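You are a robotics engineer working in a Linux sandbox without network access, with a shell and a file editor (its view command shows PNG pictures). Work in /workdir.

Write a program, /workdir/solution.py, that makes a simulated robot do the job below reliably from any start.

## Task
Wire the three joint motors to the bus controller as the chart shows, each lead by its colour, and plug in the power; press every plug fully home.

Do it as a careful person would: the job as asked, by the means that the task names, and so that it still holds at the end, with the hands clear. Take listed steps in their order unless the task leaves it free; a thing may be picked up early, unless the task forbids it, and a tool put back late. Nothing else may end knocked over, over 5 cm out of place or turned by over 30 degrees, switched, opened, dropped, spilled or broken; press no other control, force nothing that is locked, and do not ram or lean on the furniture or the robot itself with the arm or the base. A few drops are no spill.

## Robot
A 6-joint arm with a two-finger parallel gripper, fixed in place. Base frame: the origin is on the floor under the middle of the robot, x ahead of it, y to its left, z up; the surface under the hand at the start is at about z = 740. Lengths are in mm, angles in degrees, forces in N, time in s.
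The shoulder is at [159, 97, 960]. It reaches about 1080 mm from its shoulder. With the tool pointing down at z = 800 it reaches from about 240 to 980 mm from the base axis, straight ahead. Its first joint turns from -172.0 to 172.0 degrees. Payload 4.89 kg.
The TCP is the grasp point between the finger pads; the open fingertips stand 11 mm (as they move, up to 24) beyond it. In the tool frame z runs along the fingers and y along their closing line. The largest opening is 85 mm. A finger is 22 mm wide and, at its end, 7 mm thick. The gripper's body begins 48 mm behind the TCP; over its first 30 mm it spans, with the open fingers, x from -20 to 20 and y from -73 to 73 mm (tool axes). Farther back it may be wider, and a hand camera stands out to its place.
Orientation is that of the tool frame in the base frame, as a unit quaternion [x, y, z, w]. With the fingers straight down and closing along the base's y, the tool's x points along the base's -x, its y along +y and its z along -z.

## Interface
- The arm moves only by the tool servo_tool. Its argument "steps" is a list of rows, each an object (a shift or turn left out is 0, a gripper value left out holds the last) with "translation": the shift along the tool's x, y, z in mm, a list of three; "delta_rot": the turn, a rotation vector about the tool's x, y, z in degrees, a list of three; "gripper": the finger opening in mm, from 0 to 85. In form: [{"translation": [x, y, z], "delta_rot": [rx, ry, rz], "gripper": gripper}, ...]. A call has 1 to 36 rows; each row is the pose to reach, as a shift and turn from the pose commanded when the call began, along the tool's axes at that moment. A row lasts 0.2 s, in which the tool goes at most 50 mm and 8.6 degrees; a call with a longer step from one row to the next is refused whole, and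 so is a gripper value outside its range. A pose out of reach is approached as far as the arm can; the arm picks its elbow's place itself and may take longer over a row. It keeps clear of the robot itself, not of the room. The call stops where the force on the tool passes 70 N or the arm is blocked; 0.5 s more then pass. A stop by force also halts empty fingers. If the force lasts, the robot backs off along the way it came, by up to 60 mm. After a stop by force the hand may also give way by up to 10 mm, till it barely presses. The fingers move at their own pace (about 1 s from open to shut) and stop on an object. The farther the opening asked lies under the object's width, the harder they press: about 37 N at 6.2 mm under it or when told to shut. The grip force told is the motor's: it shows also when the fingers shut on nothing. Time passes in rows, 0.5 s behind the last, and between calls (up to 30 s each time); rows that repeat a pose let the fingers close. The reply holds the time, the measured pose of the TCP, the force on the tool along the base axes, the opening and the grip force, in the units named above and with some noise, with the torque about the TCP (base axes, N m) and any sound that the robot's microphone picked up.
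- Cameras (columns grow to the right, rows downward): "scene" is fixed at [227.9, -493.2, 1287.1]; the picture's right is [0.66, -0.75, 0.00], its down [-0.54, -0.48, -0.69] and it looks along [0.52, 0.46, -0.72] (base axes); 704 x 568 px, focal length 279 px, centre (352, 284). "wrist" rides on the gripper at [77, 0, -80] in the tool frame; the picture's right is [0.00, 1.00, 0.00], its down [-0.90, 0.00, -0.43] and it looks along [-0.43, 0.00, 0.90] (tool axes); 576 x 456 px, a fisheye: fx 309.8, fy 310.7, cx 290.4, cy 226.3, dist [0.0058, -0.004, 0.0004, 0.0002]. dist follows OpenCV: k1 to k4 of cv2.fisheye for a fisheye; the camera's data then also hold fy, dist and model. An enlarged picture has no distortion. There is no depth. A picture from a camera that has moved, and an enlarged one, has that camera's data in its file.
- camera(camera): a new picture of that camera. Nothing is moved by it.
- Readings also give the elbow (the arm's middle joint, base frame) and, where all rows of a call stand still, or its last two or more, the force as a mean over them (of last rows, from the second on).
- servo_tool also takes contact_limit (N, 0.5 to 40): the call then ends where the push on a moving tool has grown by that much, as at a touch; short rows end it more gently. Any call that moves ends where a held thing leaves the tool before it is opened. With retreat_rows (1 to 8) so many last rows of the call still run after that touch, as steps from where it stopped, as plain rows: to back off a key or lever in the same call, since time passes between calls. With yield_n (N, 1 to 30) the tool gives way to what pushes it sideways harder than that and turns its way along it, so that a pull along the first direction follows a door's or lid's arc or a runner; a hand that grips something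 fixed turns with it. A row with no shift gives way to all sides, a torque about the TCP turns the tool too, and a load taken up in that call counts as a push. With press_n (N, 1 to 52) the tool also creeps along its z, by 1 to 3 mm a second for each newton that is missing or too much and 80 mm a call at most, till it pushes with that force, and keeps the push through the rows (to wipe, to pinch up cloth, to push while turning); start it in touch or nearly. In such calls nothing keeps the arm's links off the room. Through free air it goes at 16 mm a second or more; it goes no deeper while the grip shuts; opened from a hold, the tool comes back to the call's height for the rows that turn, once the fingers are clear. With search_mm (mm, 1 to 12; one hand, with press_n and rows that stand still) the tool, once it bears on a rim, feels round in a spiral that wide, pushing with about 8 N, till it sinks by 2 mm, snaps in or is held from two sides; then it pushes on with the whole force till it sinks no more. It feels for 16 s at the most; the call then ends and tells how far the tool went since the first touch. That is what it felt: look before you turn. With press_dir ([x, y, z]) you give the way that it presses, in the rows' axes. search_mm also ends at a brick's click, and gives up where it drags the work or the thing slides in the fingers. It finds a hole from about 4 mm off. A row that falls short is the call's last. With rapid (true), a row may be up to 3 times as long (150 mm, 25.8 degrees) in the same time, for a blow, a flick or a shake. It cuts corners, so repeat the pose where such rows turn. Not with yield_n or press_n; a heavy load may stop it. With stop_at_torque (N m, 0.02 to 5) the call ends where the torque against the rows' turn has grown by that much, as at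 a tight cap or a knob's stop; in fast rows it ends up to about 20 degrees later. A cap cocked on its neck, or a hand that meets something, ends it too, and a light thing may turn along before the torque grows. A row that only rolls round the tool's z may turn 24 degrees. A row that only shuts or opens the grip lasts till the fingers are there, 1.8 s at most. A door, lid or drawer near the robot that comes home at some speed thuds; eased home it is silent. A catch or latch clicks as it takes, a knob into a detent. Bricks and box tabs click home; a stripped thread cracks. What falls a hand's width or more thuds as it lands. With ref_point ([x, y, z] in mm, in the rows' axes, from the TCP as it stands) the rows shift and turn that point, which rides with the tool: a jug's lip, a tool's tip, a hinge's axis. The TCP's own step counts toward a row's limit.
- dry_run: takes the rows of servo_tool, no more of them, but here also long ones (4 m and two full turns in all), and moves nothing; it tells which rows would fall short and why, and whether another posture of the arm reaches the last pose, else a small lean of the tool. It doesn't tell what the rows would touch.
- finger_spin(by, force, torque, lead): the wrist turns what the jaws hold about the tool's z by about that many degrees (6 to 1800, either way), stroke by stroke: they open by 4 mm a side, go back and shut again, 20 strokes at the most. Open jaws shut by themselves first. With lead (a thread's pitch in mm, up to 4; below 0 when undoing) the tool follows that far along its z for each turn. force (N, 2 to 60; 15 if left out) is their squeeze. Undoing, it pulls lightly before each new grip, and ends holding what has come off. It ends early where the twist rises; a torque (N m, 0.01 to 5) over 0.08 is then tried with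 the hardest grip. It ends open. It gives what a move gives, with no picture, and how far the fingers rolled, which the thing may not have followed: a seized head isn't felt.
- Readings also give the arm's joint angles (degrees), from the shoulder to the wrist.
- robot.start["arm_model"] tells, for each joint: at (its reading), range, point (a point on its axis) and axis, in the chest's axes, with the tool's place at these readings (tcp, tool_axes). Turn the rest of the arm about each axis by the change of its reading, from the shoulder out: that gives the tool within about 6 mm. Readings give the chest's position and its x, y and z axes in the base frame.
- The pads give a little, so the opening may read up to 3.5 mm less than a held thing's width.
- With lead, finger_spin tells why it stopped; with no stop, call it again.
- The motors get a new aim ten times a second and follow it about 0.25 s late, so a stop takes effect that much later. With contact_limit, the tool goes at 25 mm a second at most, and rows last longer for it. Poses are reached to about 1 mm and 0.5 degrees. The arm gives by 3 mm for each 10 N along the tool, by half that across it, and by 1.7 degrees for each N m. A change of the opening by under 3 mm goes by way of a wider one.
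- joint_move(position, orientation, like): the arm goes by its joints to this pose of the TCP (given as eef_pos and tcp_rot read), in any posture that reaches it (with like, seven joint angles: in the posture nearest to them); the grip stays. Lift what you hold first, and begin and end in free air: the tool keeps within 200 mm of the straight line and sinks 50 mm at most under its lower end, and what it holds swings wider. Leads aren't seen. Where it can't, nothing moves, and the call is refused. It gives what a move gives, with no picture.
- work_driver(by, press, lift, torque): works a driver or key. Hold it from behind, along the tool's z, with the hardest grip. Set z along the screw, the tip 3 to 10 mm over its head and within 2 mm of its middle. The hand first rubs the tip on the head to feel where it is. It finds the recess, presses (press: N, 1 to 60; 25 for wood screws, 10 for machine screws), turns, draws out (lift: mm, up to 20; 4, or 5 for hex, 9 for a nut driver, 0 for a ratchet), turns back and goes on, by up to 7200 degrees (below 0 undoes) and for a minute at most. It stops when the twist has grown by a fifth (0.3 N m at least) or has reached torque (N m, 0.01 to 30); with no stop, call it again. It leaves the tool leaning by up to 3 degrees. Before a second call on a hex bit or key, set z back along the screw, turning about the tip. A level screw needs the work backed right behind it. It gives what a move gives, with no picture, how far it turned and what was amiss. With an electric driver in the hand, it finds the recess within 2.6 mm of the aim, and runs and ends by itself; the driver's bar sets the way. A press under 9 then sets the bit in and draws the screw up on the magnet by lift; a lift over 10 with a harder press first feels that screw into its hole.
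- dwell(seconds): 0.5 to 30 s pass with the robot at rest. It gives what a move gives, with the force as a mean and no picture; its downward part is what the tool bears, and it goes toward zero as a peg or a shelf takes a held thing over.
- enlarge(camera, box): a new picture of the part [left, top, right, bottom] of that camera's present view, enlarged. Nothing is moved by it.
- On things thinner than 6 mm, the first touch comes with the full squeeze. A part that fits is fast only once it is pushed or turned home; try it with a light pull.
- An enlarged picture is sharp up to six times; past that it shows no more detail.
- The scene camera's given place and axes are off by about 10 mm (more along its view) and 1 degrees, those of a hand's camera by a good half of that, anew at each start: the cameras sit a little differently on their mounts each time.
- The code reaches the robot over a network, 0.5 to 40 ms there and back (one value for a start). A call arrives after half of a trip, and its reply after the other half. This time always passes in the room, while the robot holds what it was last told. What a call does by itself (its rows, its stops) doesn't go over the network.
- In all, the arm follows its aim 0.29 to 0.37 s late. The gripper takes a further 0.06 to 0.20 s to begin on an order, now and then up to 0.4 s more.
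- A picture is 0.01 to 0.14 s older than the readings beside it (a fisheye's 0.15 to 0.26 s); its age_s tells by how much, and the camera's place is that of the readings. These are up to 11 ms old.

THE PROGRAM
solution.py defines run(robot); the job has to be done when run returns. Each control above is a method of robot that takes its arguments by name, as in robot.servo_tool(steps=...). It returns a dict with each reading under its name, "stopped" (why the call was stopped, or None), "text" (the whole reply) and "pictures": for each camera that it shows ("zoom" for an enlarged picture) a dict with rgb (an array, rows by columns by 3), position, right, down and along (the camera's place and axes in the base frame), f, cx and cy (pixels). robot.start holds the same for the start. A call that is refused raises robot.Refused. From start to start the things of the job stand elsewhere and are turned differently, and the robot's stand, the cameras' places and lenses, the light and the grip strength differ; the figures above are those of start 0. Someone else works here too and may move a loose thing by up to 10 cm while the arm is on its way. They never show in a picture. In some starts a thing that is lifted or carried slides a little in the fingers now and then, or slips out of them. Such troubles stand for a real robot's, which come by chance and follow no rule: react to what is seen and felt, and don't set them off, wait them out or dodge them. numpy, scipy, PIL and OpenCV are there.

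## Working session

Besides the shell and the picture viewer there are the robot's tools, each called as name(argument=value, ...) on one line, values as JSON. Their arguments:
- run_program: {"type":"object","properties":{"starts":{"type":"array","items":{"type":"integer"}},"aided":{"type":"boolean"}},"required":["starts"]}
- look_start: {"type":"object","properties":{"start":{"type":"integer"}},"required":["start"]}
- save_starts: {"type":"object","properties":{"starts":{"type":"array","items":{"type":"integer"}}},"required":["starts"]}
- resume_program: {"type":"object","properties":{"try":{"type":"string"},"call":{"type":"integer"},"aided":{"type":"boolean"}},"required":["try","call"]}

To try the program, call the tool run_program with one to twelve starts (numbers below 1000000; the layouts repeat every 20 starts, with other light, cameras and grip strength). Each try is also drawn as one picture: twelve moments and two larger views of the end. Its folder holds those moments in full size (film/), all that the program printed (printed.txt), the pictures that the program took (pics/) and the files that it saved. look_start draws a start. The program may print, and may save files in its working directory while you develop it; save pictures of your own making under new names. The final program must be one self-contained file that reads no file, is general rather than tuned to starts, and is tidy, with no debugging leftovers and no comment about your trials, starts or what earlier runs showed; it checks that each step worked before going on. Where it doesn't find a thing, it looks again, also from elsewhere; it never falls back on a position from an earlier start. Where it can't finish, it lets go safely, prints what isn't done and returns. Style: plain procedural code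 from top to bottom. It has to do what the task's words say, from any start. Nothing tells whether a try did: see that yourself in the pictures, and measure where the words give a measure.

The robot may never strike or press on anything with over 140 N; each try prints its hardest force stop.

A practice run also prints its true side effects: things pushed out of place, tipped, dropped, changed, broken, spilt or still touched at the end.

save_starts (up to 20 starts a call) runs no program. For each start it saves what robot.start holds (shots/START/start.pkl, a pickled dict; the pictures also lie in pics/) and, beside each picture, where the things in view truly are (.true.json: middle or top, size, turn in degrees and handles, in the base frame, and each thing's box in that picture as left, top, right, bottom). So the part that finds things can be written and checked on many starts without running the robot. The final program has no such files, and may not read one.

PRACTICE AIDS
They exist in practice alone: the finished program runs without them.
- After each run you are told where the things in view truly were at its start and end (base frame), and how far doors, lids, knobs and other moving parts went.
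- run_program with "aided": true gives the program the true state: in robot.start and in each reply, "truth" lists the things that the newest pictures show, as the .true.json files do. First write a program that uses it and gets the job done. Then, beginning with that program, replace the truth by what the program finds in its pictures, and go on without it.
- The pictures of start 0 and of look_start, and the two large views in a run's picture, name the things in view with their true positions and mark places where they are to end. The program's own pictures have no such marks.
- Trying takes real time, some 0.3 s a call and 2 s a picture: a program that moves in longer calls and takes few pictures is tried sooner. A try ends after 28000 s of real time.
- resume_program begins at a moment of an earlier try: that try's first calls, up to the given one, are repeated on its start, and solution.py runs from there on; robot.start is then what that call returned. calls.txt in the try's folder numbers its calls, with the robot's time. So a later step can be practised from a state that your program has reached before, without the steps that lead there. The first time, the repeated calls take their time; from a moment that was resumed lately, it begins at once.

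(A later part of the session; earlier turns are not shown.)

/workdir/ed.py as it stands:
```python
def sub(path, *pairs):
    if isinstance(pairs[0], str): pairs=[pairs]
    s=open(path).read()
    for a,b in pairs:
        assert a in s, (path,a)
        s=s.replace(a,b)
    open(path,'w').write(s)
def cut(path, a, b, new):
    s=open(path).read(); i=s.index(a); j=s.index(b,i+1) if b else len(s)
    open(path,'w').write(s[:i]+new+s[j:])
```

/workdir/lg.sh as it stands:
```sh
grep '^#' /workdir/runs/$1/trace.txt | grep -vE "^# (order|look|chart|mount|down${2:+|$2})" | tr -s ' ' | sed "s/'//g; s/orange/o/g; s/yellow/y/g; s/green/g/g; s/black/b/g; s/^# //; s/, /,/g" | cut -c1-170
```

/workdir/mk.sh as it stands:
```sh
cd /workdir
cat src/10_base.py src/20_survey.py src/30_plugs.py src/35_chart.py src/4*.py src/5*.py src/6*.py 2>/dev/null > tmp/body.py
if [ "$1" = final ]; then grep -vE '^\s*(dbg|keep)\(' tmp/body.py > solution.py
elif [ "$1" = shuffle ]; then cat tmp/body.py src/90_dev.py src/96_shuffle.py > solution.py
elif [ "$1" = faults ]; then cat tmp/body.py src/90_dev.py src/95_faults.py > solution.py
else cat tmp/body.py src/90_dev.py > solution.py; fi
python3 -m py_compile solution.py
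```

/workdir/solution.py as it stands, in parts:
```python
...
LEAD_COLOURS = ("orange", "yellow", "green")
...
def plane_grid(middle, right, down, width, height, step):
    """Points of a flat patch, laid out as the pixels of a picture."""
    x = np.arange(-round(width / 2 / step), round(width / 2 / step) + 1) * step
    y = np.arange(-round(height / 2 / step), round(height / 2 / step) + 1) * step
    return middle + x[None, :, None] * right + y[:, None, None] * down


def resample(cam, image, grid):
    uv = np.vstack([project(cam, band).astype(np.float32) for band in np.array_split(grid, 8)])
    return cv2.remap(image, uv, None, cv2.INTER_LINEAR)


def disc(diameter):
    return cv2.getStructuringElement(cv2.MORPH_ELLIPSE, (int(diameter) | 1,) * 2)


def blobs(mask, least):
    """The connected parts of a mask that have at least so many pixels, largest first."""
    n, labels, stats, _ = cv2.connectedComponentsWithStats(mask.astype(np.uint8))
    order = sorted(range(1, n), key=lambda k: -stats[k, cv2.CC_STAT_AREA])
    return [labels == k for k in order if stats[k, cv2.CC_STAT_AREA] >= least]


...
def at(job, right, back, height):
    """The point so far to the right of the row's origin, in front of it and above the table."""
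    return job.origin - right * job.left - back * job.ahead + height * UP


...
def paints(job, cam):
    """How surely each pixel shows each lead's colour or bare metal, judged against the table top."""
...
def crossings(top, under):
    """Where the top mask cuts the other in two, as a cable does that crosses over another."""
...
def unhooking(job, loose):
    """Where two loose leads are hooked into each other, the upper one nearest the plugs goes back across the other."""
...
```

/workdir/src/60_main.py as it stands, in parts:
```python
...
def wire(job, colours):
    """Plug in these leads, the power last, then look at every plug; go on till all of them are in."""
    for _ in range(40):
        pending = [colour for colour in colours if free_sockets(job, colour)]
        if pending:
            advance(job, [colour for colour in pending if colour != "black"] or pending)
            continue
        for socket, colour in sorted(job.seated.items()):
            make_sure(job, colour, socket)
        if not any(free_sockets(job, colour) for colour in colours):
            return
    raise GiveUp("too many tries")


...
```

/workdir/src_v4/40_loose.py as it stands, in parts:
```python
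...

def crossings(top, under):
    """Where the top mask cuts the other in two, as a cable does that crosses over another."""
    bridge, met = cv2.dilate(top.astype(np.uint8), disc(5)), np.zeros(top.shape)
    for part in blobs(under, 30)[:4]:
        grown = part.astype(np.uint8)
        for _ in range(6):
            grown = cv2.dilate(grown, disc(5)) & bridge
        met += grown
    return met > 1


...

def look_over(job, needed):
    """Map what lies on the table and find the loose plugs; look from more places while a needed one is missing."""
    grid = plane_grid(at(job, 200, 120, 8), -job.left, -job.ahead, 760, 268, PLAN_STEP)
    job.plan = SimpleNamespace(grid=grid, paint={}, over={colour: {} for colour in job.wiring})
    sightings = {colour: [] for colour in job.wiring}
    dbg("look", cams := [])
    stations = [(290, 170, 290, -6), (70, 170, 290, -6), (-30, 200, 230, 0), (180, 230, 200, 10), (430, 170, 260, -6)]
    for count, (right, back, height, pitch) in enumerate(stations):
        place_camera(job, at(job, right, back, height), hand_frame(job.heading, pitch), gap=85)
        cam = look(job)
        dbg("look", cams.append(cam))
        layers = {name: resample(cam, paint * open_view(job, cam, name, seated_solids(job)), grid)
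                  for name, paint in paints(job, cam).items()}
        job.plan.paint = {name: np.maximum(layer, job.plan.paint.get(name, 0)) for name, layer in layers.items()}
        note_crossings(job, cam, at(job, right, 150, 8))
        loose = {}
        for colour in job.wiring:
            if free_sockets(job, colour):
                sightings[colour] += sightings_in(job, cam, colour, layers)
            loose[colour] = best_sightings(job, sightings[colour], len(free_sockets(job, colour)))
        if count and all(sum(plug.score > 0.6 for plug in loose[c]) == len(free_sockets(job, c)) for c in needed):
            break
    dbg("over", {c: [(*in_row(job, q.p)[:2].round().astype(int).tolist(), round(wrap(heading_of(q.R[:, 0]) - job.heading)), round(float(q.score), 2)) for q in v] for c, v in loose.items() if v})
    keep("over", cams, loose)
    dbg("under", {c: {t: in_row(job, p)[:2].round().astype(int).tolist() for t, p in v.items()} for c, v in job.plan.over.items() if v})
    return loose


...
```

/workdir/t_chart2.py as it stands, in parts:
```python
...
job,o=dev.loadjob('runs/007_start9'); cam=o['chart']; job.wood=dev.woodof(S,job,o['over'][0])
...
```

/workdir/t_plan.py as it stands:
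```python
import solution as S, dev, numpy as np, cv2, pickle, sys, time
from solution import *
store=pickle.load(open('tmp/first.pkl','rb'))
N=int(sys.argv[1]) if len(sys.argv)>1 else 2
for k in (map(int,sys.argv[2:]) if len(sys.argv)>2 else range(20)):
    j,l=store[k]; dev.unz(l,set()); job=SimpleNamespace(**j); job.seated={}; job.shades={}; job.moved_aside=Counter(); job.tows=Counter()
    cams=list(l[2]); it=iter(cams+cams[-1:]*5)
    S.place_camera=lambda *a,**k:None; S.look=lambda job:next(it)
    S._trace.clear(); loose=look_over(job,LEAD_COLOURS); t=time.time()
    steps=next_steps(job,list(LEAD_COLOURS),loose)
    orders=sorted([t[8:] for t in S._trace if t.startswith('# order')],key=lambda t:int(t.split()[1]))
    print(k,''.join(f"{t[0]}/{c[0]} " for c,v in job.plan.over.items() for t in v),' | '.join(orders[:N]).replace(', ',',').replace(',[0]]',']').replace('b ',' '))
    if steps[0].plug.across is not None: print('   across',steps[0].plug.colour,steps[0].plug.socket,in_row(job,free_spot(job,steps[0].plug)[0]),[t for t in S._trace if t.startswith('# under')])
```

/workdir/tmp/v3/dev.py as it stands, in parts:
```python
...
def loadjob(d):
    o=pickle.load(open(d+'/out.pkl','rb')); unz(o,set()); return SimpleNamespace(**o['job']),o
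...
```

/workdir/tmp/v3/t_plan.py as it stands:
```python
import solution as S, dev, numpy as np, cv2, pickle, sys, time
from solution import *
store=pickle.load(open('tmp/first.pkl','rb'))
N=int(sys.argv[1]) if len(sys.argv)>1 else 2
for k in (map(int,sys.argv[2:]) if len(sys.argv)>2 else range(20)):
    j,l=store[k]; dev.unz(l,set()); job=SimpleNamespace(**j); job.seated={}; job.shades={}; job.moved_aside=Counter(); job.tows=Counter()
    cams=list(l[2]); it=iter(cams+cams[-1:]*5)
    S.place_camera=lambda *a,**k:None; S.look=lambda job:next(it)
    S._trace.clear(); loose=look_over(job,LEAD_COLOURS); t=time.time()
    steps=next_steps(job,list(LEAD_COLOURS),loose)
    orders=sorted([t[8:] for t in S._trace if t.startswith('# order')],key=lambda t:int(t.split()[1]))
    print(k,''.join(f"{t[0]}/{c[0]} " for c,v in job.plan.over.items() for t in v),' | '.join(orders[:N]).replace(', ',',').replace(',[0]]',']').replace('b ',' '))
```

View /workdir/tmp/a.png

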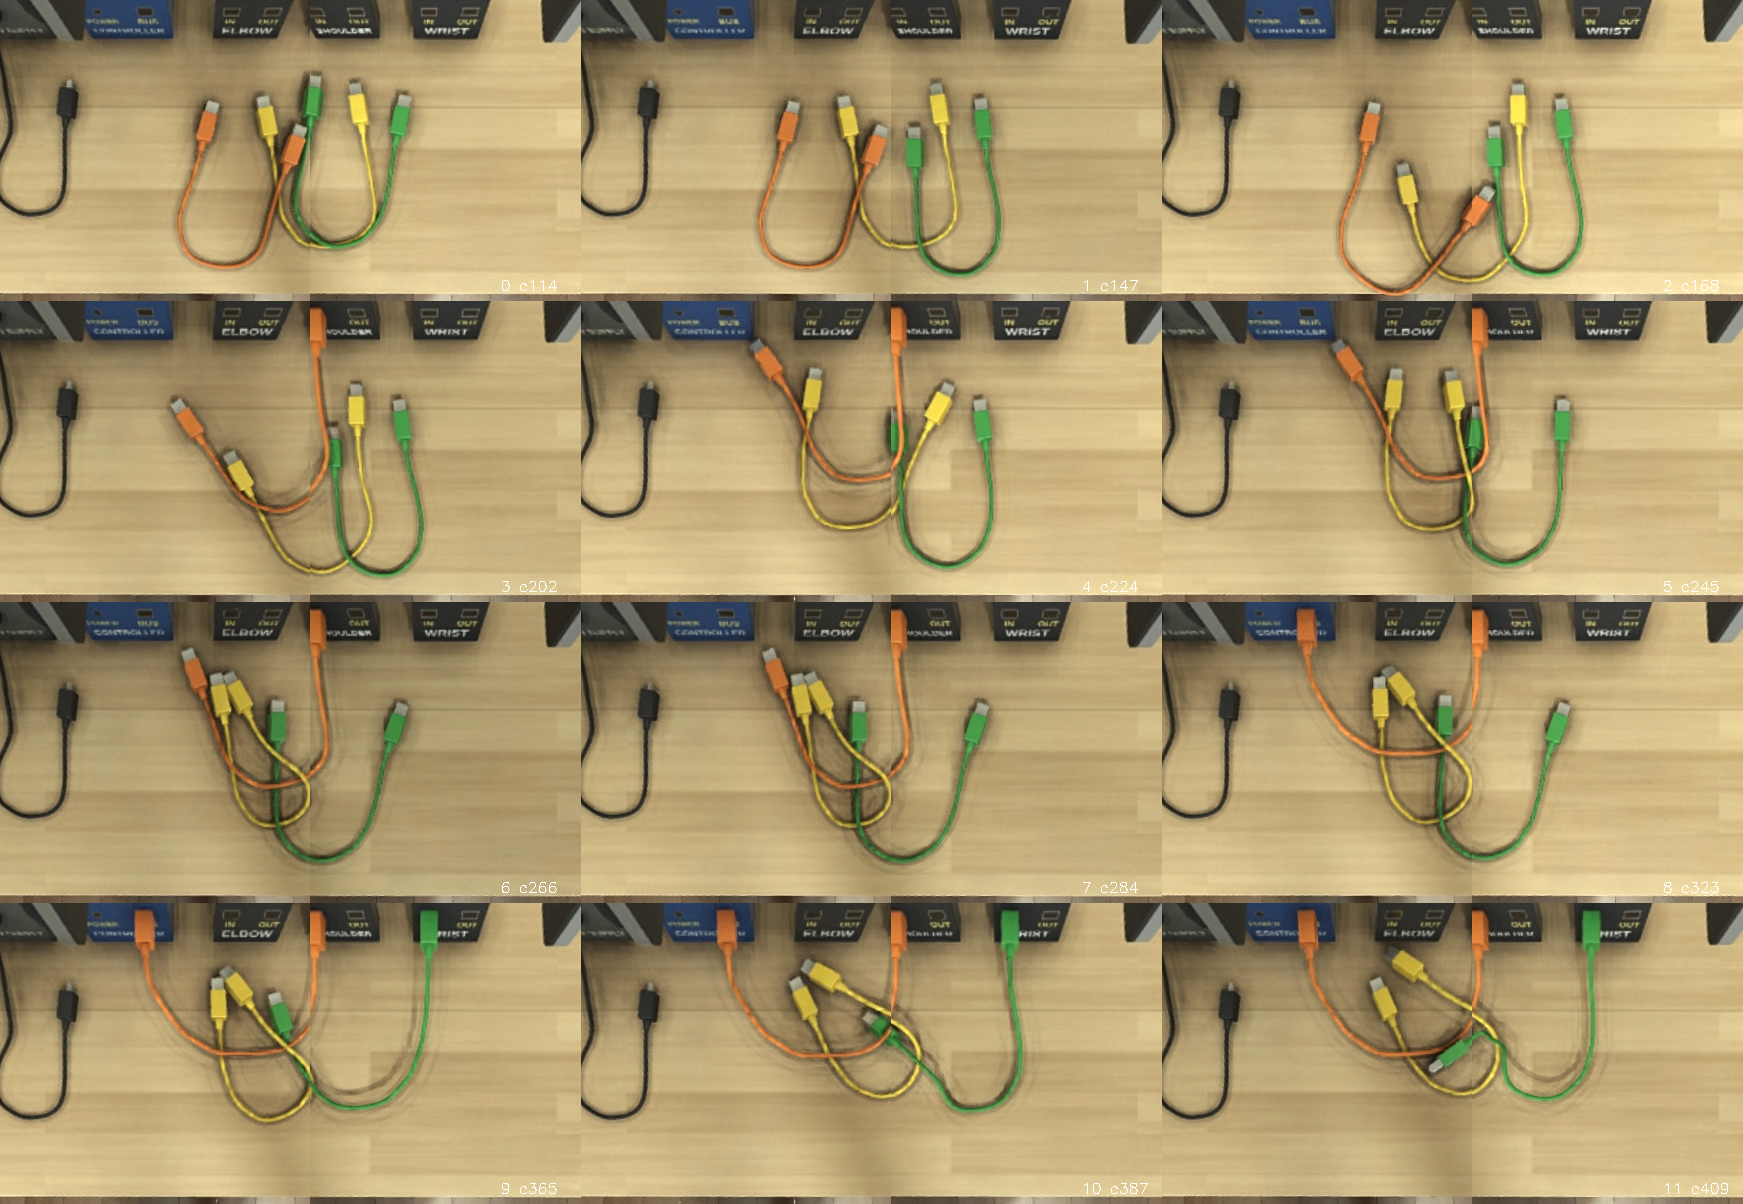

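```bash
cd /workdir; for d in 029_start428 029_start432 028_start406 026_start221; do echo $d; sh lg.sh $d 'zz' | grep -B6 'across' | grep -E '^under|across' | cut -c1-150; done; cat > t_cross.py <<'E'
import sys, solution as S, dev, numpy as np, cv2
from solution import *
ims=[]
for a in sys.argv[1:]:
    d,k=a.split(':'); job,o=dev.loadjob('runs/'+d); l=[l for l in o['log'] if l[1]=='over'][int(k)]
    for cam,right in zip(l[2],(290,70)):
        grid=plane_grid(at(job,right,150,8),-job.left,-job.ahead,340,230,1.0)
        im=np.zeros((*grid.shape[:2],3),np.uint8)
        masks={c:resample(cam,paints(job,cam)[c],grid)>0.35 for c in LEAD_COLOURS}
        for c,v in dict(orange=(0,100,255),yellow=(0,255,255),green=(0,170,0)).items(): im[masks[c]]=v
        for top,under in permutations(LEAD_COLOURS,2):
            m=crossings(masks[top],masks[under]) if crossings.__code__.co_argcount==2 else crossings(masks,top,under)
            for b in blobs(m,1):
                y,x=np.argwhere(b).mean(0).astype(int); cv2.circle(im,(x,y),9,(255,0,255),1); cv2.putText(im,top[0]+'/'+under[0],(x+10,y),0,0.45,(255,255,255),1)
        im[0]=im[:,0]=128; ims.append(im)
while len(ims)%4: ims.append(ims[0]*0)
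cv2.imwrite('tmp/a.png',cv2.resize(np.vstack([np.hstack(ims[i:i+4]) for i in range(0,len(ims),4)]),None,fx=1.25,fy=1.25))
E
python3 t_cross.py 029_start428:4 029_start432:0 028_start406:0 026_start221:1 026_start236:0 029_start428:5
```

```text
029_start428
under {y: {o: [188,77],g: [199,106]},g: {o: [190,78],y: [186,85]}}
do y 5 across
under {o: {y: [168,126]},y: {g: [178,98],o: [93,90]},g: {y: [173,133]}}
do g 3 across
under {o: {y: [166,129]},y: {g: [145,177],o: [100,121]},g: {o: [151,143],y: [146,113]}}
do y 5 across
029_start432
under {o: {y: [179,147]},y: {o: [185,188]},g: {y: [269,169]}}
do y 2 across
028_start406
under {o: {y: [72,153]},y: {g: [156,163]},g: {y: [162,131]}}
do y 5 across
026_start221
under {o: {y: [10,164]},y: {o: [85,201]}}
do y 2 across
```

View /workdir/tmp/a.png

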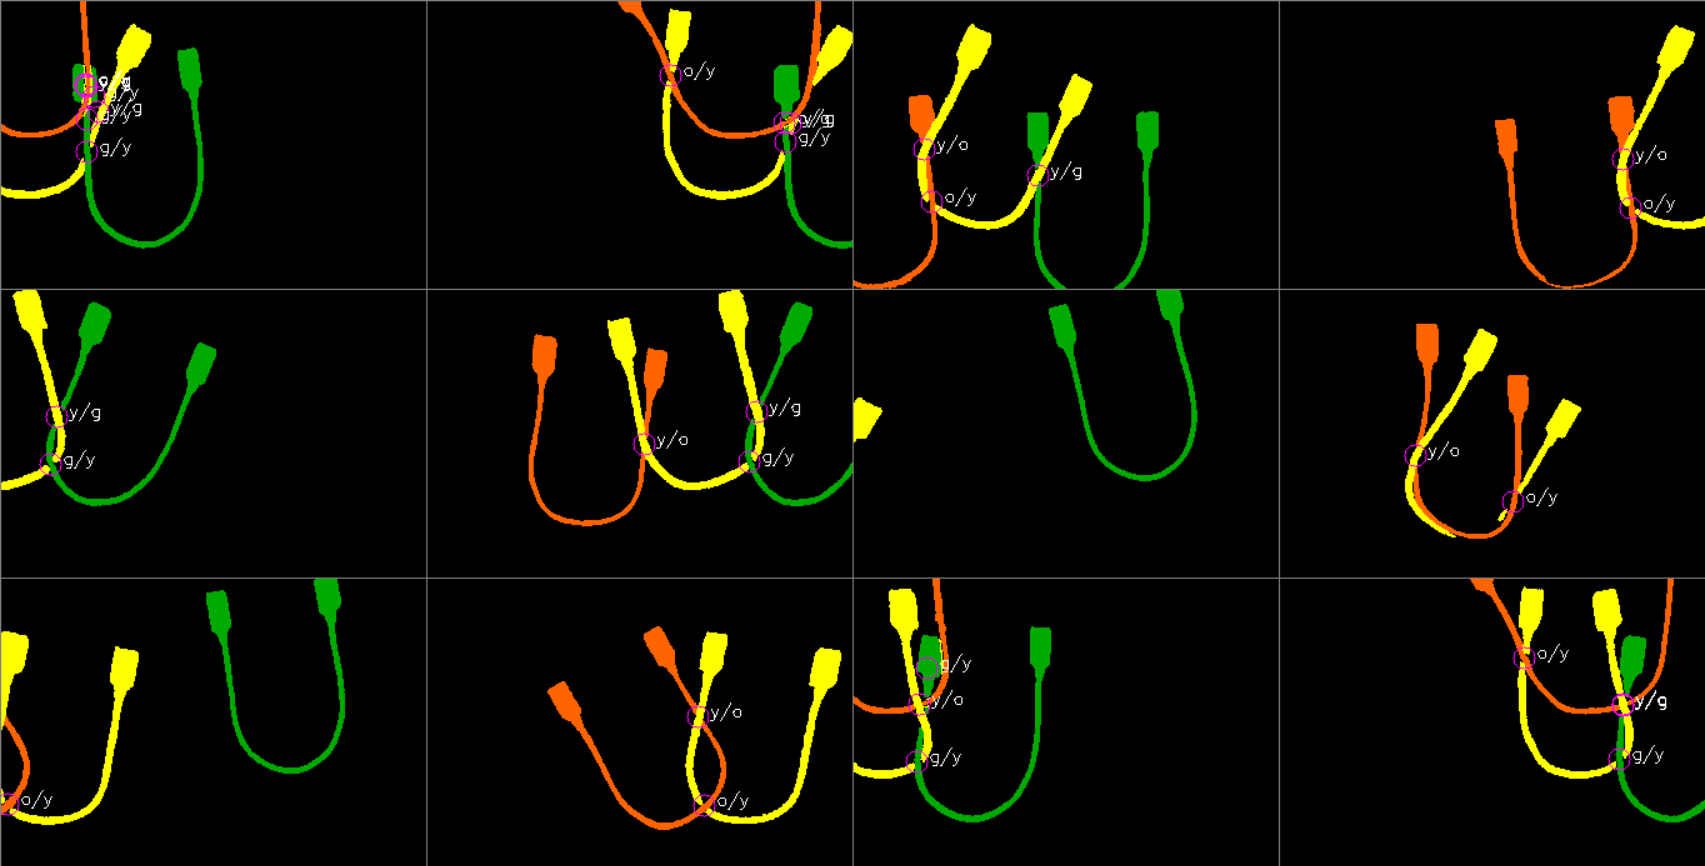

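```bash
cd /workdir; cat > tmp/e.py <<'E'
from ed import *
cut('src/40_loose.py','def crossings(','def look_over','''def crossings(masks, top, under):
    """Where the top lead's mask cuts the other's in two. Next to the third lead the colours blend and tell nothing."""
    bridge, met = cv2.dilate(masks[top], disc(5)), np.zeros(masks[top].shape)
    for part in blobs(masks[under], 30)[:4]:
        grown = part.astype(np.uint8)
        for _ in range(6):
            grown = cv2.dilate(grown, disc(5)) & bridge
        met += grown
    third = sum(mask for colour, mask in masks.items() if colour not in (top, under))
    return (met > 1) & (cv2.dilate(cv2.erode(third, disc(3)), disc(31)) == 0)


def note_crossings(job, cam, middle):
    """Note for each lead which others lie over it, each with the crossing that is nearest to the row."""
    grid = plane_grid(middle, -job.left, -job.ahead, 340, 230, 1.0)
    masks = {colour: np.uint8(resample(cam, paints(job, cam)[colour], grid) > 0.35) for colour in LEAD_COLOURS}
    for top, under in permutations(LEAD_COLOURS, 2):
        points = grid[crossings(masks, top, under)]
        if len(points):
            job.plan.over[under].setdefault(top, points[0])


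''')
E
PYTHONPATH=. python3 tmp/e.py; sh mk.sh; sed -i 's/masks={c:resample(cam,paints(job,cam)\[c\],grid)>0.35/masks={c:np.uint8(resample(cam,paints(job,cam)[c],grid)>0.35)/; s/im\[masks\[c\]\]=v/im[masks[c]>0]=v/' t_cross.py; python3 t_plan.py 3 | diff - tmp/plan_before.txt && echo same
cat > t_hooks.py <<'E'
import solution as S, dev, numpy as np, glob, sys
from solution import *
from multiprocessing import Pool
def one(d):
    try: job,o=dev.loadjob(d)
    except Exception: return []
    out=[]
    for k,l in enumerate([l for l in o['log'] if l[1]=='over']):
        if not isinstance(l[2],list): continue
        job.plan=SimpleNamespace(over={c:{} for c in LEAD_COLOURS}); job.moved_aside=Counter(); loose=l[3]
        if sum(len(loose[c])==2 for c in LEAD_COLOURS)<2: continue
        for cam,right in zip(l[2],(290,70)): note_crossings(job,cam,at(job,right,150,8))
        for v in loose.values():
            for i,q in enumerate(v): q.socket=i
        s=unhooking(job,loose)
        if s: out.append(f"{d[5:]}:{k} {s[0].plug.colour[0]}{s[0].plug.socket}")
    return out
with Pool(4) as p: print(sum(p.map(one,sorted(glob.glob('runs/01[89]_*')+glob.glob('runs/02[06789]_*'))),[]))
E
python3 t_hooks.py;  python3 show.py 029_start431 0 12
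```

```text
same
['018_start176:0 y0', '018_start176:1 y0', '018_start176:2 y0', '020_start181:1 y0', '020_start196:0 y0', '020_start196:1 y0', '020_start196:2 y0', '020_start201:1 y0', '020_start216:0 y0', '020_start216:1 y0', '026_start221:1 y0', '026_start236:0 y0', '026_start241:1 y0', '026_start256:0 y0', '026_start276:0 y0', '027_start321:1 y0', '028_start406:0 y1', '029_start428:6 y1', '029_start428:7 y1', '029_start432:0 y0']
```

View /workdir/tmp/a.png

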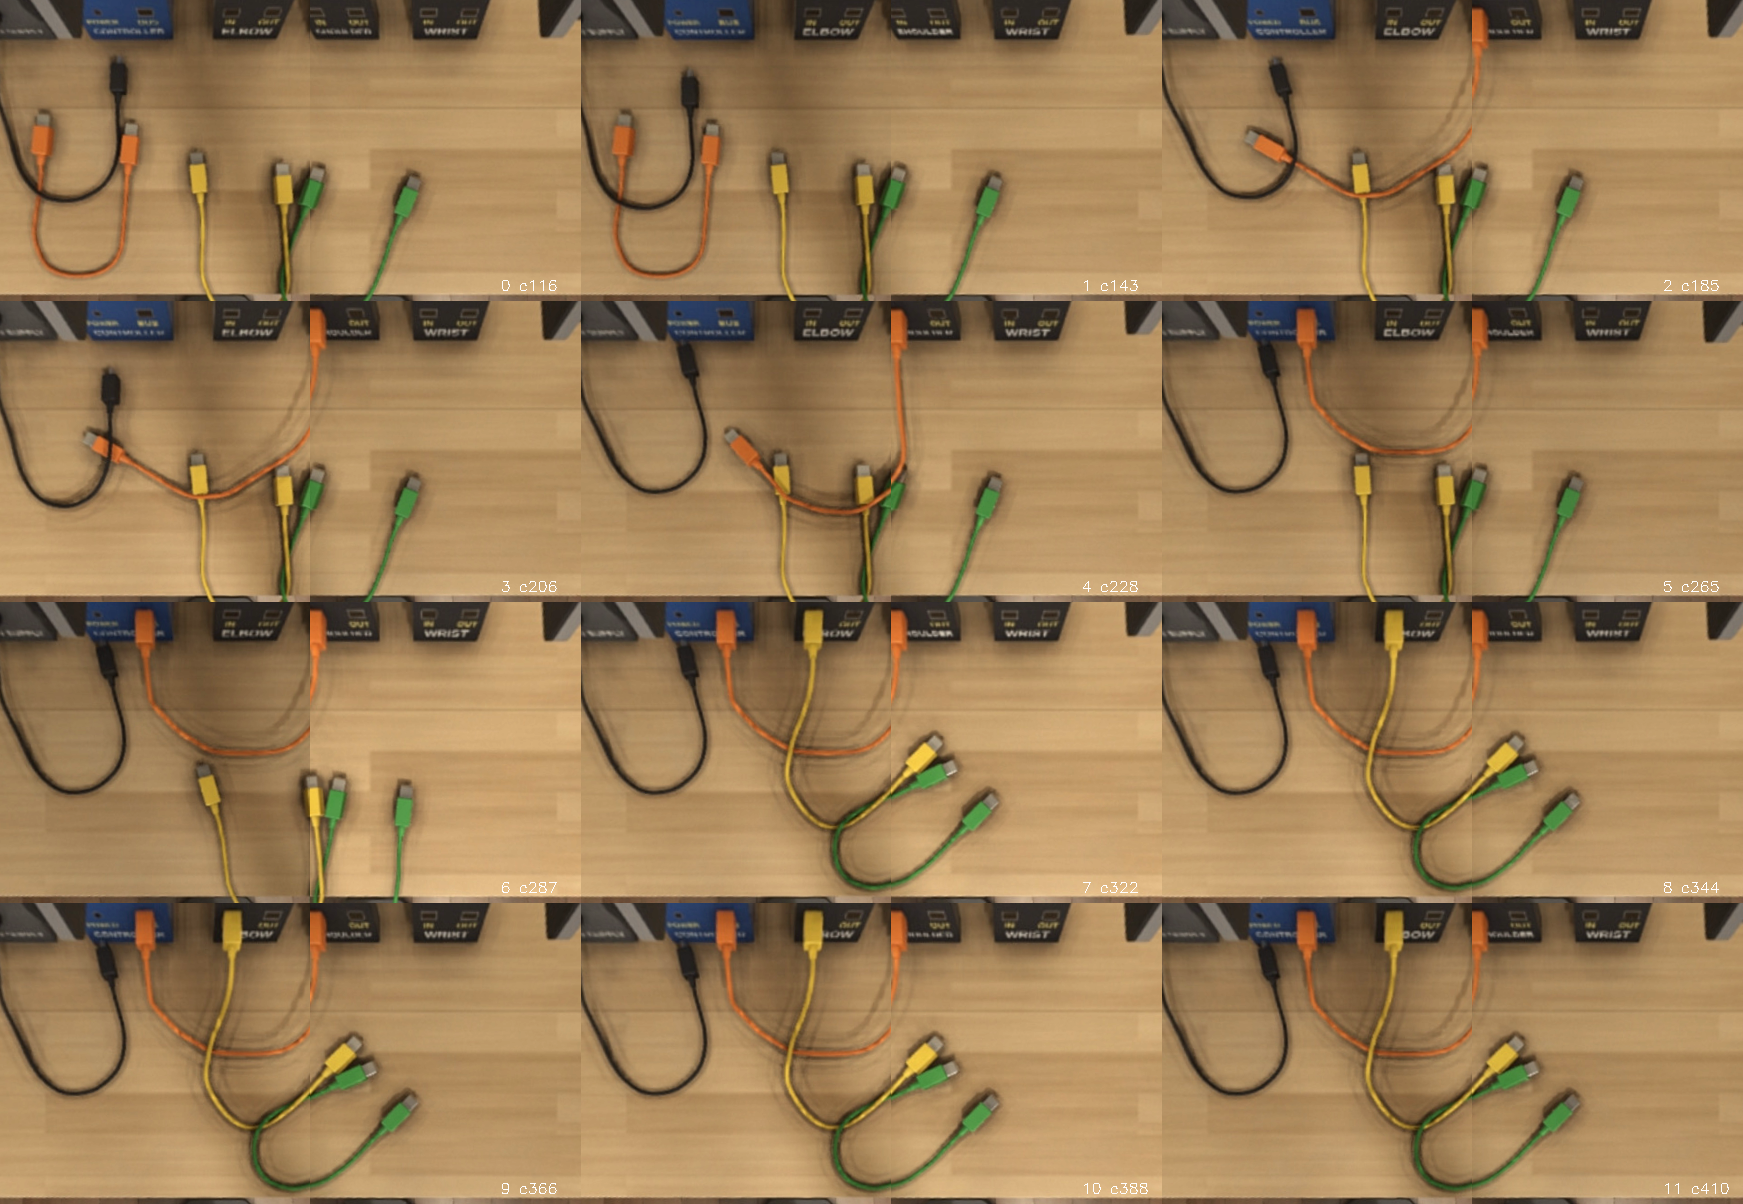

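```bash
cd /workdir; sed -i 's/for _ in range(40):/for _ in range(60):/' src/60_main.py; rm -rf src_v5; cp -r src src_v5; sh mk.sh faults; rm -rf runs/00[2-9]_* runs/01[0-6]_*; df -h . | tail -1
```

```text
/dev/vda        252G  5.9G   76G   8% /
```

run_program(starts=[442,448,451,452,453,454,455,458,459], aided=true)

```text
start 442: the program ran to its end; ended at 711 s after 440 calls; force stops 0; side effects: none; picture: runs/030_start442/film.png
truly, at the start (base frame, mm): orange lead middle [517.0, -287.0, 743.0]; orange plug middle [596.0, -345.0, 746.0], turned -153.0 degrees; orange plug middle [518.0, -385.0, 746.0], turned -153.0 degrees; yellow lead middle [406.0, -382.0, 743.0]; yellow plug middle [483.0, -442.0, 746.0], turned -155.0 degrees; yellow plug middle [404.0, -480.0, 746.0], turned -155.0 degrees; green lead middle [298.0, -598.0, 743.0]; green plug middle [395.0, -609.0, 746.0], turned -123.0 degrees; green plug middle [347.0, -683.0, 746.0], turned -123.0 degrees; power lead middle [652.0, -271.0, 749.0]; black plug middle [666.0, -342.0, 746.0], turned -141.0 degrees
truly, at the end (base frame, mm): orange lead middle [524.0, -423.0, 772.0]; orange plug middle [641.0, -416.0, 782.0], turned -135.0 degrees; orange plug middle [517.0, -540.0, 782.0], turned -135.0 degrees; yellow lead middle [480.0, -459.0, 769.0]; yellow plug middle [587.0, -470.0, 782.0], turned -135.0 degrees; yellow plug middle [491.0, -566.0, 782.0], turned -135.0 degrees; green lead middle [446.0, -497.0, 777.0]; green plug middle [562.0, -495.0, 782.0], turned -135.0 degrees; green plug middle [446.0, -611.0, 782.0], turned -135.0 degrees; power lead middle [643.0, -304.0, 760.0]; black plug middle [670.0, -385.0, 782.0], turned -135.0 degrees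; wiring chart middle [748.0, -652.0, 873.0], turned -140.0 degrees
Done: every plug is home.

start 448: the program ran to its end; ended at 272 s after 174 calls; force stops 0; side effects: none; picture: runs/030_start448/film.png
truly, at the start (base frame, mm): orange lead middle [526.0, -359.0, 743.0]; orange plug middle [622.0, -378.0, 746.0], turned -127.0 degrees; orange plug middle [569.0, -448.0, 746.0], turned -127.0 degrees; yellow lead middle [443.0, -467.0, 743.0]; yellow plug middle [540.0, -484.0, 746.0], turned -126.0 degrees; yellow plug middle [488.0, -555.0, 746.0], turned -126.0 degrees; green lead middle [301.0, -496.0, 742.0]; green plug middle [399.0, -508.0, 746.0], turned -123.0 degrees; green plug middle [351.0, -582.0, 746.0], turned -123.0 degrees; power lead middle [694.0, -289.0, 749.0]; black plug middle [697.0, -352.0, 746.0], turned -141.0 degrees
truly, at the end (base frame, mm): orange lead middle [559.0, -458.0, 771.0]; orange plug middle [676.0, -451.0, 782.0], turned -135.0 degrees; orange plug middle [552.0, -576.0, 782.0], turned -135.0 degrees; yellow lead middle [459.0, -489.0, 747.0]; yellow plug middle [561.0, -494.0, 746.0], turned -120.0 degrees; yellow plug middle [496.0, -587.0, 747.0], turned -134.0 degrees; green lead middle [301.0, -496.0, 742.0]; green plug middle [399.0, -508.0, 746.0], turned -123.0 degrees; green plug middle [351.0, -582.0, 746.0], turned -123.0 degrees; power lead middle [694.0, -289.0, 749.0]; black plug middle [697.0, -352.0, 746.0], turned -141.0 degrees; wiring chart middle [833.0, -719.0, 873.0], turned -129.0 degrees
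CRASH 360, in advance
    do_step(job, plug, grip, step.before)
    ~~~~~~~^^^^^^^^^^^^^^^^^^^^^^^^^^^^^^
  File "solution.py", line 1336, in do_step
    worked = handle(job, plug, grip, before)
  File "solution.py", line 1316, in handle
    if insert(job, hold, plug.socket):
       ~~~~~~^^^^^^^^^^^^^^^^^^^^^^^^
  File "solution.py", line 1558, in insert
    return _insert(job, hold, socket)
  File "solution.py", line 1143, in insert
    hold = see_hold(job, hold) if holding(job) else None
           ~~~~~~~~^^^^^^^^^^^
  File "solution.py", line 1526, in see_hold
    return _see_hold(job, hold)
  File "solution.py", line 1099, in see_hold
    fit = fit_plug(job, [cam], start, np.array([4, 3, 3, 1, 8, 2]), (2, 1.2, 0.7, 0.7))
  File "solution.py", line 533, in fit_plug
    edges = [find_edges(job, cam, shifted(guess, change), reach) for cam in views]
             ~~~~~~~~~~^^^^^^^^^^^^^^^^^^^^^^^^^^^^^^^^^^^^^^^^^
  File "solution.py", line 501, in find_edges
    own = np.where(metal[:, None], along(paint["metal"]), along(paint[plug.colour]))
                                   ~~~~~^^^^^^^^^^^^^^^^
  File "solution.py", line 498, in along
    return cv2.remap(image, uv[..., 0], uv[..., 1], cv2.INTER_LINEAR, borderMode=cv2.BORDER_REPLICATE)
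           ~~~~~~~~~^^^^^^^^^^^^^^^^^^^^^^^^^^^^^^^^^^^^^^^^^^^^^^^^^^^^^^^^^^^^^^^^^^^^^^^^^^^^^^^^^^
cv2.error: OpenCV(4.12.0) /io/opencv/modules/imgproc/src/imgwarp.cpp:1703: error: (-215:Assertion failed) !_map1.empty() in function 'remap'

start 451: the program ran to its end; ended at 875 s after 539 calls; force stops 0; side effects: none; picture: runs/030_start451/film.png
truly, at the start (base frame, mm): orange lead middle [494.0, -233.0, 743.0]; orange plug middle [583.0, -274.0, 746.0], turned -141.0 degrees; orange plug middle [515.0, -329.0, 746.0], turned -141.0 degrees; yellow lead middle [287.0, -405.0, 743.0]; yellow plug middle [386.0, -409.0, 746.0], turned -119.0 degrees; yellow plug middle [343.0, -486.0, 746.0], turned -119.0 degrees; green lead middle [191.0, -507.0, 743.0]; green plug middle [288.0, -525.0, 746.0], turned -127.0 degrees; green plug middle [235.0, -595.0, 746.0], turned -127.0 degrees; power lead middle [571.0, -282.0, 754.0]; black plug middle [572.0, -370.0, 746.0], turned -138.0 degrees
truly, at the end (base frame, mm): orange lead middle [453.0, -423.0, 773.0]; orange plug middle [571.0, -416.0, 782.0], turned -135.0 degrees; orange plug middle [446.0, -540.0, 782.0], turned -135.0 degrees; yellow lead middle [410.0, -459.0, 768.0]; yellow plug middle [517.0, -470.0, 782.0], turned -135.0 degrees; yellow plug middle [421.0, -566.0, 782.0], turned -135.0 degrees; green lead middle [377.0, -496.0, 771.0]; green plug middle [491.0, -495.0, 782.0], turned -135.0 degrees; green plug middle [375.0, -611.0, 782.0], turned -135.0 degrees; power lead middle [577.0, -295.0, 762.0]; black plug middle [599.0, -385.0, 782.0], turned -135.0 degrees
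Done: every plug is home.

start 452: the program ran to its end; ended at 2142 s after 1258 calls; force stops 0; side effects: none; picture: runs/030_start452/film.png
truly, at the start (base frame, mm): orange lead middle [558.0, -387.0, 743.0]; orange plug middle [623.0, -461.0, 746.0], turned -165.0 degrees; orange plug middle [538.0, -483.0, 746.0], turned -165.0 degrees; yellow lead middle [409.0, -503.0, 743.0]; yellow plug middle [506.0, -520.0, 746.0], turned -127.0 degrees; yellow plug middle [453.0, -591.0, 746.0], turned -127.0 degrees; green lead middle [285.0, -540.0, 743.0]; green plug middle [378.0, -572.0, 746.0], turned -135.0 degrees; green plug middle [316.0, -634.0, 746.0], turned -135.0 degrees; power lead middle [646.0, -329.0, 749.0]; black plug middle [635.0, -391.0, 746.0], turned -135.0 degrees
truly, at the end (base frame, mm): orange lead middle [522.0, -497.0, 778.0]; orange plug middle [641.0, -487.0, 782.0], turned -135.0 degrees; orange plug middle [517.0, -611.0, 782.0], turned -135.0 degrees; yellow lead middle [481.0, -531.0, 765.0]; yellow plug middle [587.0, -540.0, 782.0], turned -135.0 degrees; yellow plug middle [491.0, -637.0, 782.0], turned -135.0 degrees; green lead middle [447.0, -567.0, 770.0]; green plug middle [562.0, -566.0, 782.0], turned -135.0 degrees; green plug middle [446.0, -682.0, 782.0], turned -135.0 degrees; power lead middle [645.0, -370.0, 761.0]; black plug middle [670.0, -456.0, 782.0], turned -135.0 degrees
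Done: every plug is home.

start 453: the program ran to its end; ended at 703 s after 459 calls; force stops 0; side effects: none; picture: runs/030_start453/film.png
truly, at the start (base frame, mm): orange lead middle [459.0, -211.0, 743.0]; orange plug middle [549.0, -250.0, 746.0], turned -140.0 degrees; orange plug middle [481.0, -307.0, 746.0], turned -140.0 degrees; yellow lead middle [402.0, -332.0, 743.0]; yellow plug middle [487.0, -381.0, 746.0], turned -146.0 degrees; yellow plug middle [414.0, -430.0, 746.0], turned -146.0 degrees; green lead middle [215.0, -341.0, 742.0]; green plug middle [311.0, -361.0, 746.0], turned -128.0 degrees; green plug middle [257.0, -430.0, 746.0], turned -128.0 degrees; power lead middle [603.0, -176.0, 749.0]; black plug middle [602.0, -255.0, 746.0], turned -137.0 degrees
truly, at the end (base frame, mm): orange lead middle [488.0, -317.0, 772.0]; orange plug middle [606.0, -310.0, 782.0], turned -135.0 degrees; orange plug middle [481.0, -435.0, 782.0], turned -135.0 degrees; yellow lead middle [445.0, -353.0, 768.0]; yellow plug middle [552.0, -364.0, 782.0], turned -135.0 degrees; yellow plug middle [456.0, -460.0, 782.0], turned -135.0 degrees; green lead middle [411.0, -391.0, 773.0]; green plug middle [526.0, -389.0, 782.0], turned -135.0 degrees; green plug middle [411.0, -505.0, 782.0], turned -135.0 degrees; power lead middle [609.0, -195.0, 760.0]; black plug middle [634.0, -279.0, 782.0], turned -135.0 degrees
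Done: every plug is home.

start 454: the program ran to its end; ended at 776 s after 489 calls; force stops 0; side effects: none; picture: runs/030_start454/film.png
truly, at the start (base frame, mm): orange lead middle [468.0, -251.0, 743.0]; orange plug middle [564.0, -273.0, 746.0], turned -130.0 degrees; orange plug middle [508.0, -341.0, 746.0], turned -130.0 degrees; yellow lead middle [331.0, -248.0, 742.0]; yellow plug middle [412.0, -304.0, 746.0], turned -151.0 degrees; yellow plug middle [335.0, -347.0, 746.0], turned -151.0 degrees; green lead middle [266.0, -484.0, 743.0]; green plug middle [337.0, -551.0, 746.0], turned -159.0 degrees; green plug middle [255.0, -582.0, 746.0], turned -159.0 degrees; power lead middle [539.0, -225.0, 752.0]; black plug middle [523.0, -296.0, 746.0], turned -133.0 degrees
truly, at the end (base frame, mm): orange lead middle [418.0, -388.0, 771.0]; orange plug middle [535.0, -380.0, 782.0], turned -135.0 degrees; orange plug middle [410.0, -505.0, 781.0], turned -135.0 degrees; yellow lead middle [375.0, -424.0, 768.0]; yellow plug middle [481.0, -434.0, 782.0], turned -135.0 degrees; yellow plug middle [385.0, -530.0, 782.0], turned -135.0 degrees; green lead middle [341.0, -461.0, 772.0]; green plug middle [456.0, -460.0, 782.0], turned -135.0 degrees; green plug middle [340.0, -576.0, 782.0], turned -135.0 degrees; power lead middle [545.0, -257.0, 763.0]; black plug middle [563.0, -350.0, 782.0], turned -135.0 degrees; wiring chart middle [666.0, -678.0, 873.0], turned -147.0 degrees
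Done: every plug is home.

start 455: the program ran to its end; ended at 672 s after 441 calls; force stops 0; side effects: none; picture: runs/030_start455/film.png
truly, at the start (base frame, mm): orange lead middle [515.0, -356.0, 743.0]; orange plug middle [612.0, -365.0, 746.0], turned -122.0 degrees; orange plug middle [566.0, -439.0, 746.0], turned -122.0 degrees; yellow lead middle [443.0, -442.0, 743.0]; yellow plug middle [531.0, -485.0, 746.0], turned -143.0 degrees; yellow plug middle [461.0, -538.0, 746.0], turned -143.0 degrees; green lead middle [371.0, -574.0, 743.0]; green plug middle [467.0, -598.0, 746.0], turned -131.0 degrees; green plug middle [409.0, -665.0, 746.0], turned -131.0 degrees; power lead middle [676.0, -294.0, 749.0]; black plug middle [660.0, -352.0, 746.0], turned -132.0 degrees
truly, at the end (base frame, mm): orange lead middle [557.0, -460.0, 774.0]; orange plug middle [676.0, -451.0, 781.0], turned -135.0 degrees; orange plug middle [552.0, -576.0, 782.0], turned -135.0 degrees; yellow lead middle [516.0, -495.0, 767.0]; yellow plug middle [623.0, -505.0, 782.0], turned -135.0 degrees; yellow plug middle [527.0, -601.0, 782.0], turned -135.0 degrees; green lead middle [483.0, -532.0, 771.0]; green plug middle [597.0, -531.0, 782.0], turned -135.0 degrees; green plug middle [481.0, -647.0, 782.0], turned -135.0 degrees; power lead middle [681.0, -334.0, 762.0]; black plug middle [705.0, -420.0, 782.0], turned -135.0 degrees
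Done: every plug is home.

start 458: the program ran to its end; ended at 848 s after 576 calls; force stops 0; side effects: none; picture: runs/030_start458/film.png
truly, at the start (base frame, mm): orange lead middle [606.0, -374.0, 743.0]; orange plug middle [671.0, -447.0, 746.0], turned -165.0 degrees; orange plug middle [586.0, -470.0, 746.0], turned -165.0 degrees; yellow lead middle [476.0, -456.0, 743.0]; yellow plug middle [549.0, -523.0, 746.0], turned -159.0 degrees; yellow plug middle [466.0, -554.0, 746.0], turned -159.0 degrees; green lead middle [370.0, -672.0, 743.0]; green plug middle [468.0, -683.0, 746.0], turned -123.0 degrees; green plug middle [420.0, -757.0, 746.0], turned -123.0 degrees; power lead middle [718.0, -330.0, 749.0]; black plug middle [708.0, -396.0, 746.0], turned -141.0 degrees
truly, at the end (base frame, mm): orange lead middle [596.0, -492.0, 771.0]; orange plug middle [712.0, -487.0, 782.0], turned -135.0 degrees; orange plug middle [588.0, -611.0, 782.0], turned -136.0 degrees; yellow lead middle [554.0, -533.0, 758.0]; yellow plug middle [658.0, -540.0, 782.0], turned -135.0 degrees; yellow plug middle [562.0, -637.0, 782.0], turned -135.0 degrees; green lead middle [518.0, -567.0, 772.0]; green plug middle [633.0, -566.0, 782.0], turned -135.0 degrees; green plug middle [517.0, -682.0, 782.0], turned -135.0 degrees; power lead middle [715.0, -372.0, 761.0]; black plug middle [740.0, -456.0, 782.0], turned -135.0 degrees
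Done: every plug is home.

start 459: the program ran to its end; ended at 735 s after 484 calls; force stops 0; side effects: none; picture: runs/030_start459/film.png
truly, at the start (base frame, mm): orange lead middle [512.0, -337.0, 743.0]; orange plug middle [605.0, -369.0, 746.0], turned -135.0 degrees; orange plug middle [543.0, -431.0, 746.0], turned -135.0 degrees; yellow lead middle [441.0, -416.0, 743.0]; yellow plug middle [519.0, -476.0, 746.0], turned -154.0 degrees; yellow plug middle [440.0, -515.0, 746.0], turned -154.0 degrees; green lead middle [327.0, -530.0, 743.0]; green plug middle [412.0, -578.0, 746.0], turned -146.0 degrees; green plug middle [339.0, -628.0, 746.0], turned -146.0 degrees; power lead middle [649.0, -271.0, 749.0]; black plug middle [666.0, -335.0, 746.0], turned -129.0 degrees
truly, at the end (base frame, mm): orange lead middle [527.0, -423.0, 765.0]; orange plug middle [641.0, -416.0, 782.0], turned -135.0 degrees; orange plug middle [516.0, -540.0, 781.0], turned -135.0 degrees; yellow lead middle [486.0, -459.0, 758.0]; yellow plug middle [588.0, -470.0, 782.0], turned -135.0 degrees; yellow plug middle [491.0, -565.0, 781.0], turned -135.0 degrees; green lead middle [447.0, -497.0, 772.0]; green plug middle [562.0, -495.0, 782.0], turned -135.0 degrees; green plug middle [446.0, -611.0, 782.0], turned -135.0 degrees; power lead middle [644.0, -302.0, 760.0]; black plug middle [670.0, -385.0, 782.0], turned -135.0 degrees
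Done: every plug is home.
```

```bash
cd /workdir && ls && ls src && wc -l src/* && cat mk.sh
```

```text
__pycache__
cal0.py
cal1.py
cal2.py
dev.py
dev_collect.py
dev_x.py
ed.py
explore1.py
explore2.py
explore3.py
explore4.py
lg.sh
lib.py
mk.sh
mont.py
pics
runs
shots
show.py
sm.sh
solution.py
src
src_v2
src_v3
src_v4
src_v5
start0
t_all.py
t_blue.py
t_blue2.py
t_cast.py
t_chart.py
t_chart2.py
t_cost.py
t_cross.py
t_dims.py
t_first.py
t_fit.py
t_hold.py
t_hold2.py
t_hold3.py
t_hold4.py
t_hooks.py
t_lay.py
t_loop.py
t_loose.py
t_m.py
t_moves.py
t_plan.py
t_sock.py
t_sup.py
t_taken.py
tmp
10_base.py
20_survey.py
30_plugs.py
35_chart.py
40_loose.py
45_grips.py
50_work.py
60_main.py
90_dev.py
95_faults.py
96_shuffle.py
  235 src/10_base.py
  170 src/20_survey.py
  142 src/30_plugs.py
   62 src/35_chart.py
  185 src/40_loose.py
  187 src/45_grips.py
  220 src/50_work.py
  206 src/60_main.py
   94 src/90_dev.py
   57 src/95_faults.py
   35 src/96_shuffle.py
 1593 total
cd /workdir
cat src/10_base.py src/20_survey.py src/30_plugs.py src/35_chart.py src/4*.py src/5*.py src/6*.py 2>/dev/null > tmp/body.py
if [ "$1" = final ]; then grep -vE '^\s*(dbg|keep)\(' tmp/body.py > solution.py
elif [ "$1" = shuffle ]; then cat tmp/body.py src/90_dev.py src/96_shuffle.py > solution.py
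elif [ "$1" = faults ]; then cat tmp/body.py src/90_dev.py src/95_faults.py > solution.py
else cat tmp/body.py src/90_dev.py > solution.py; fi
python3 -m py_compile solution.py
```

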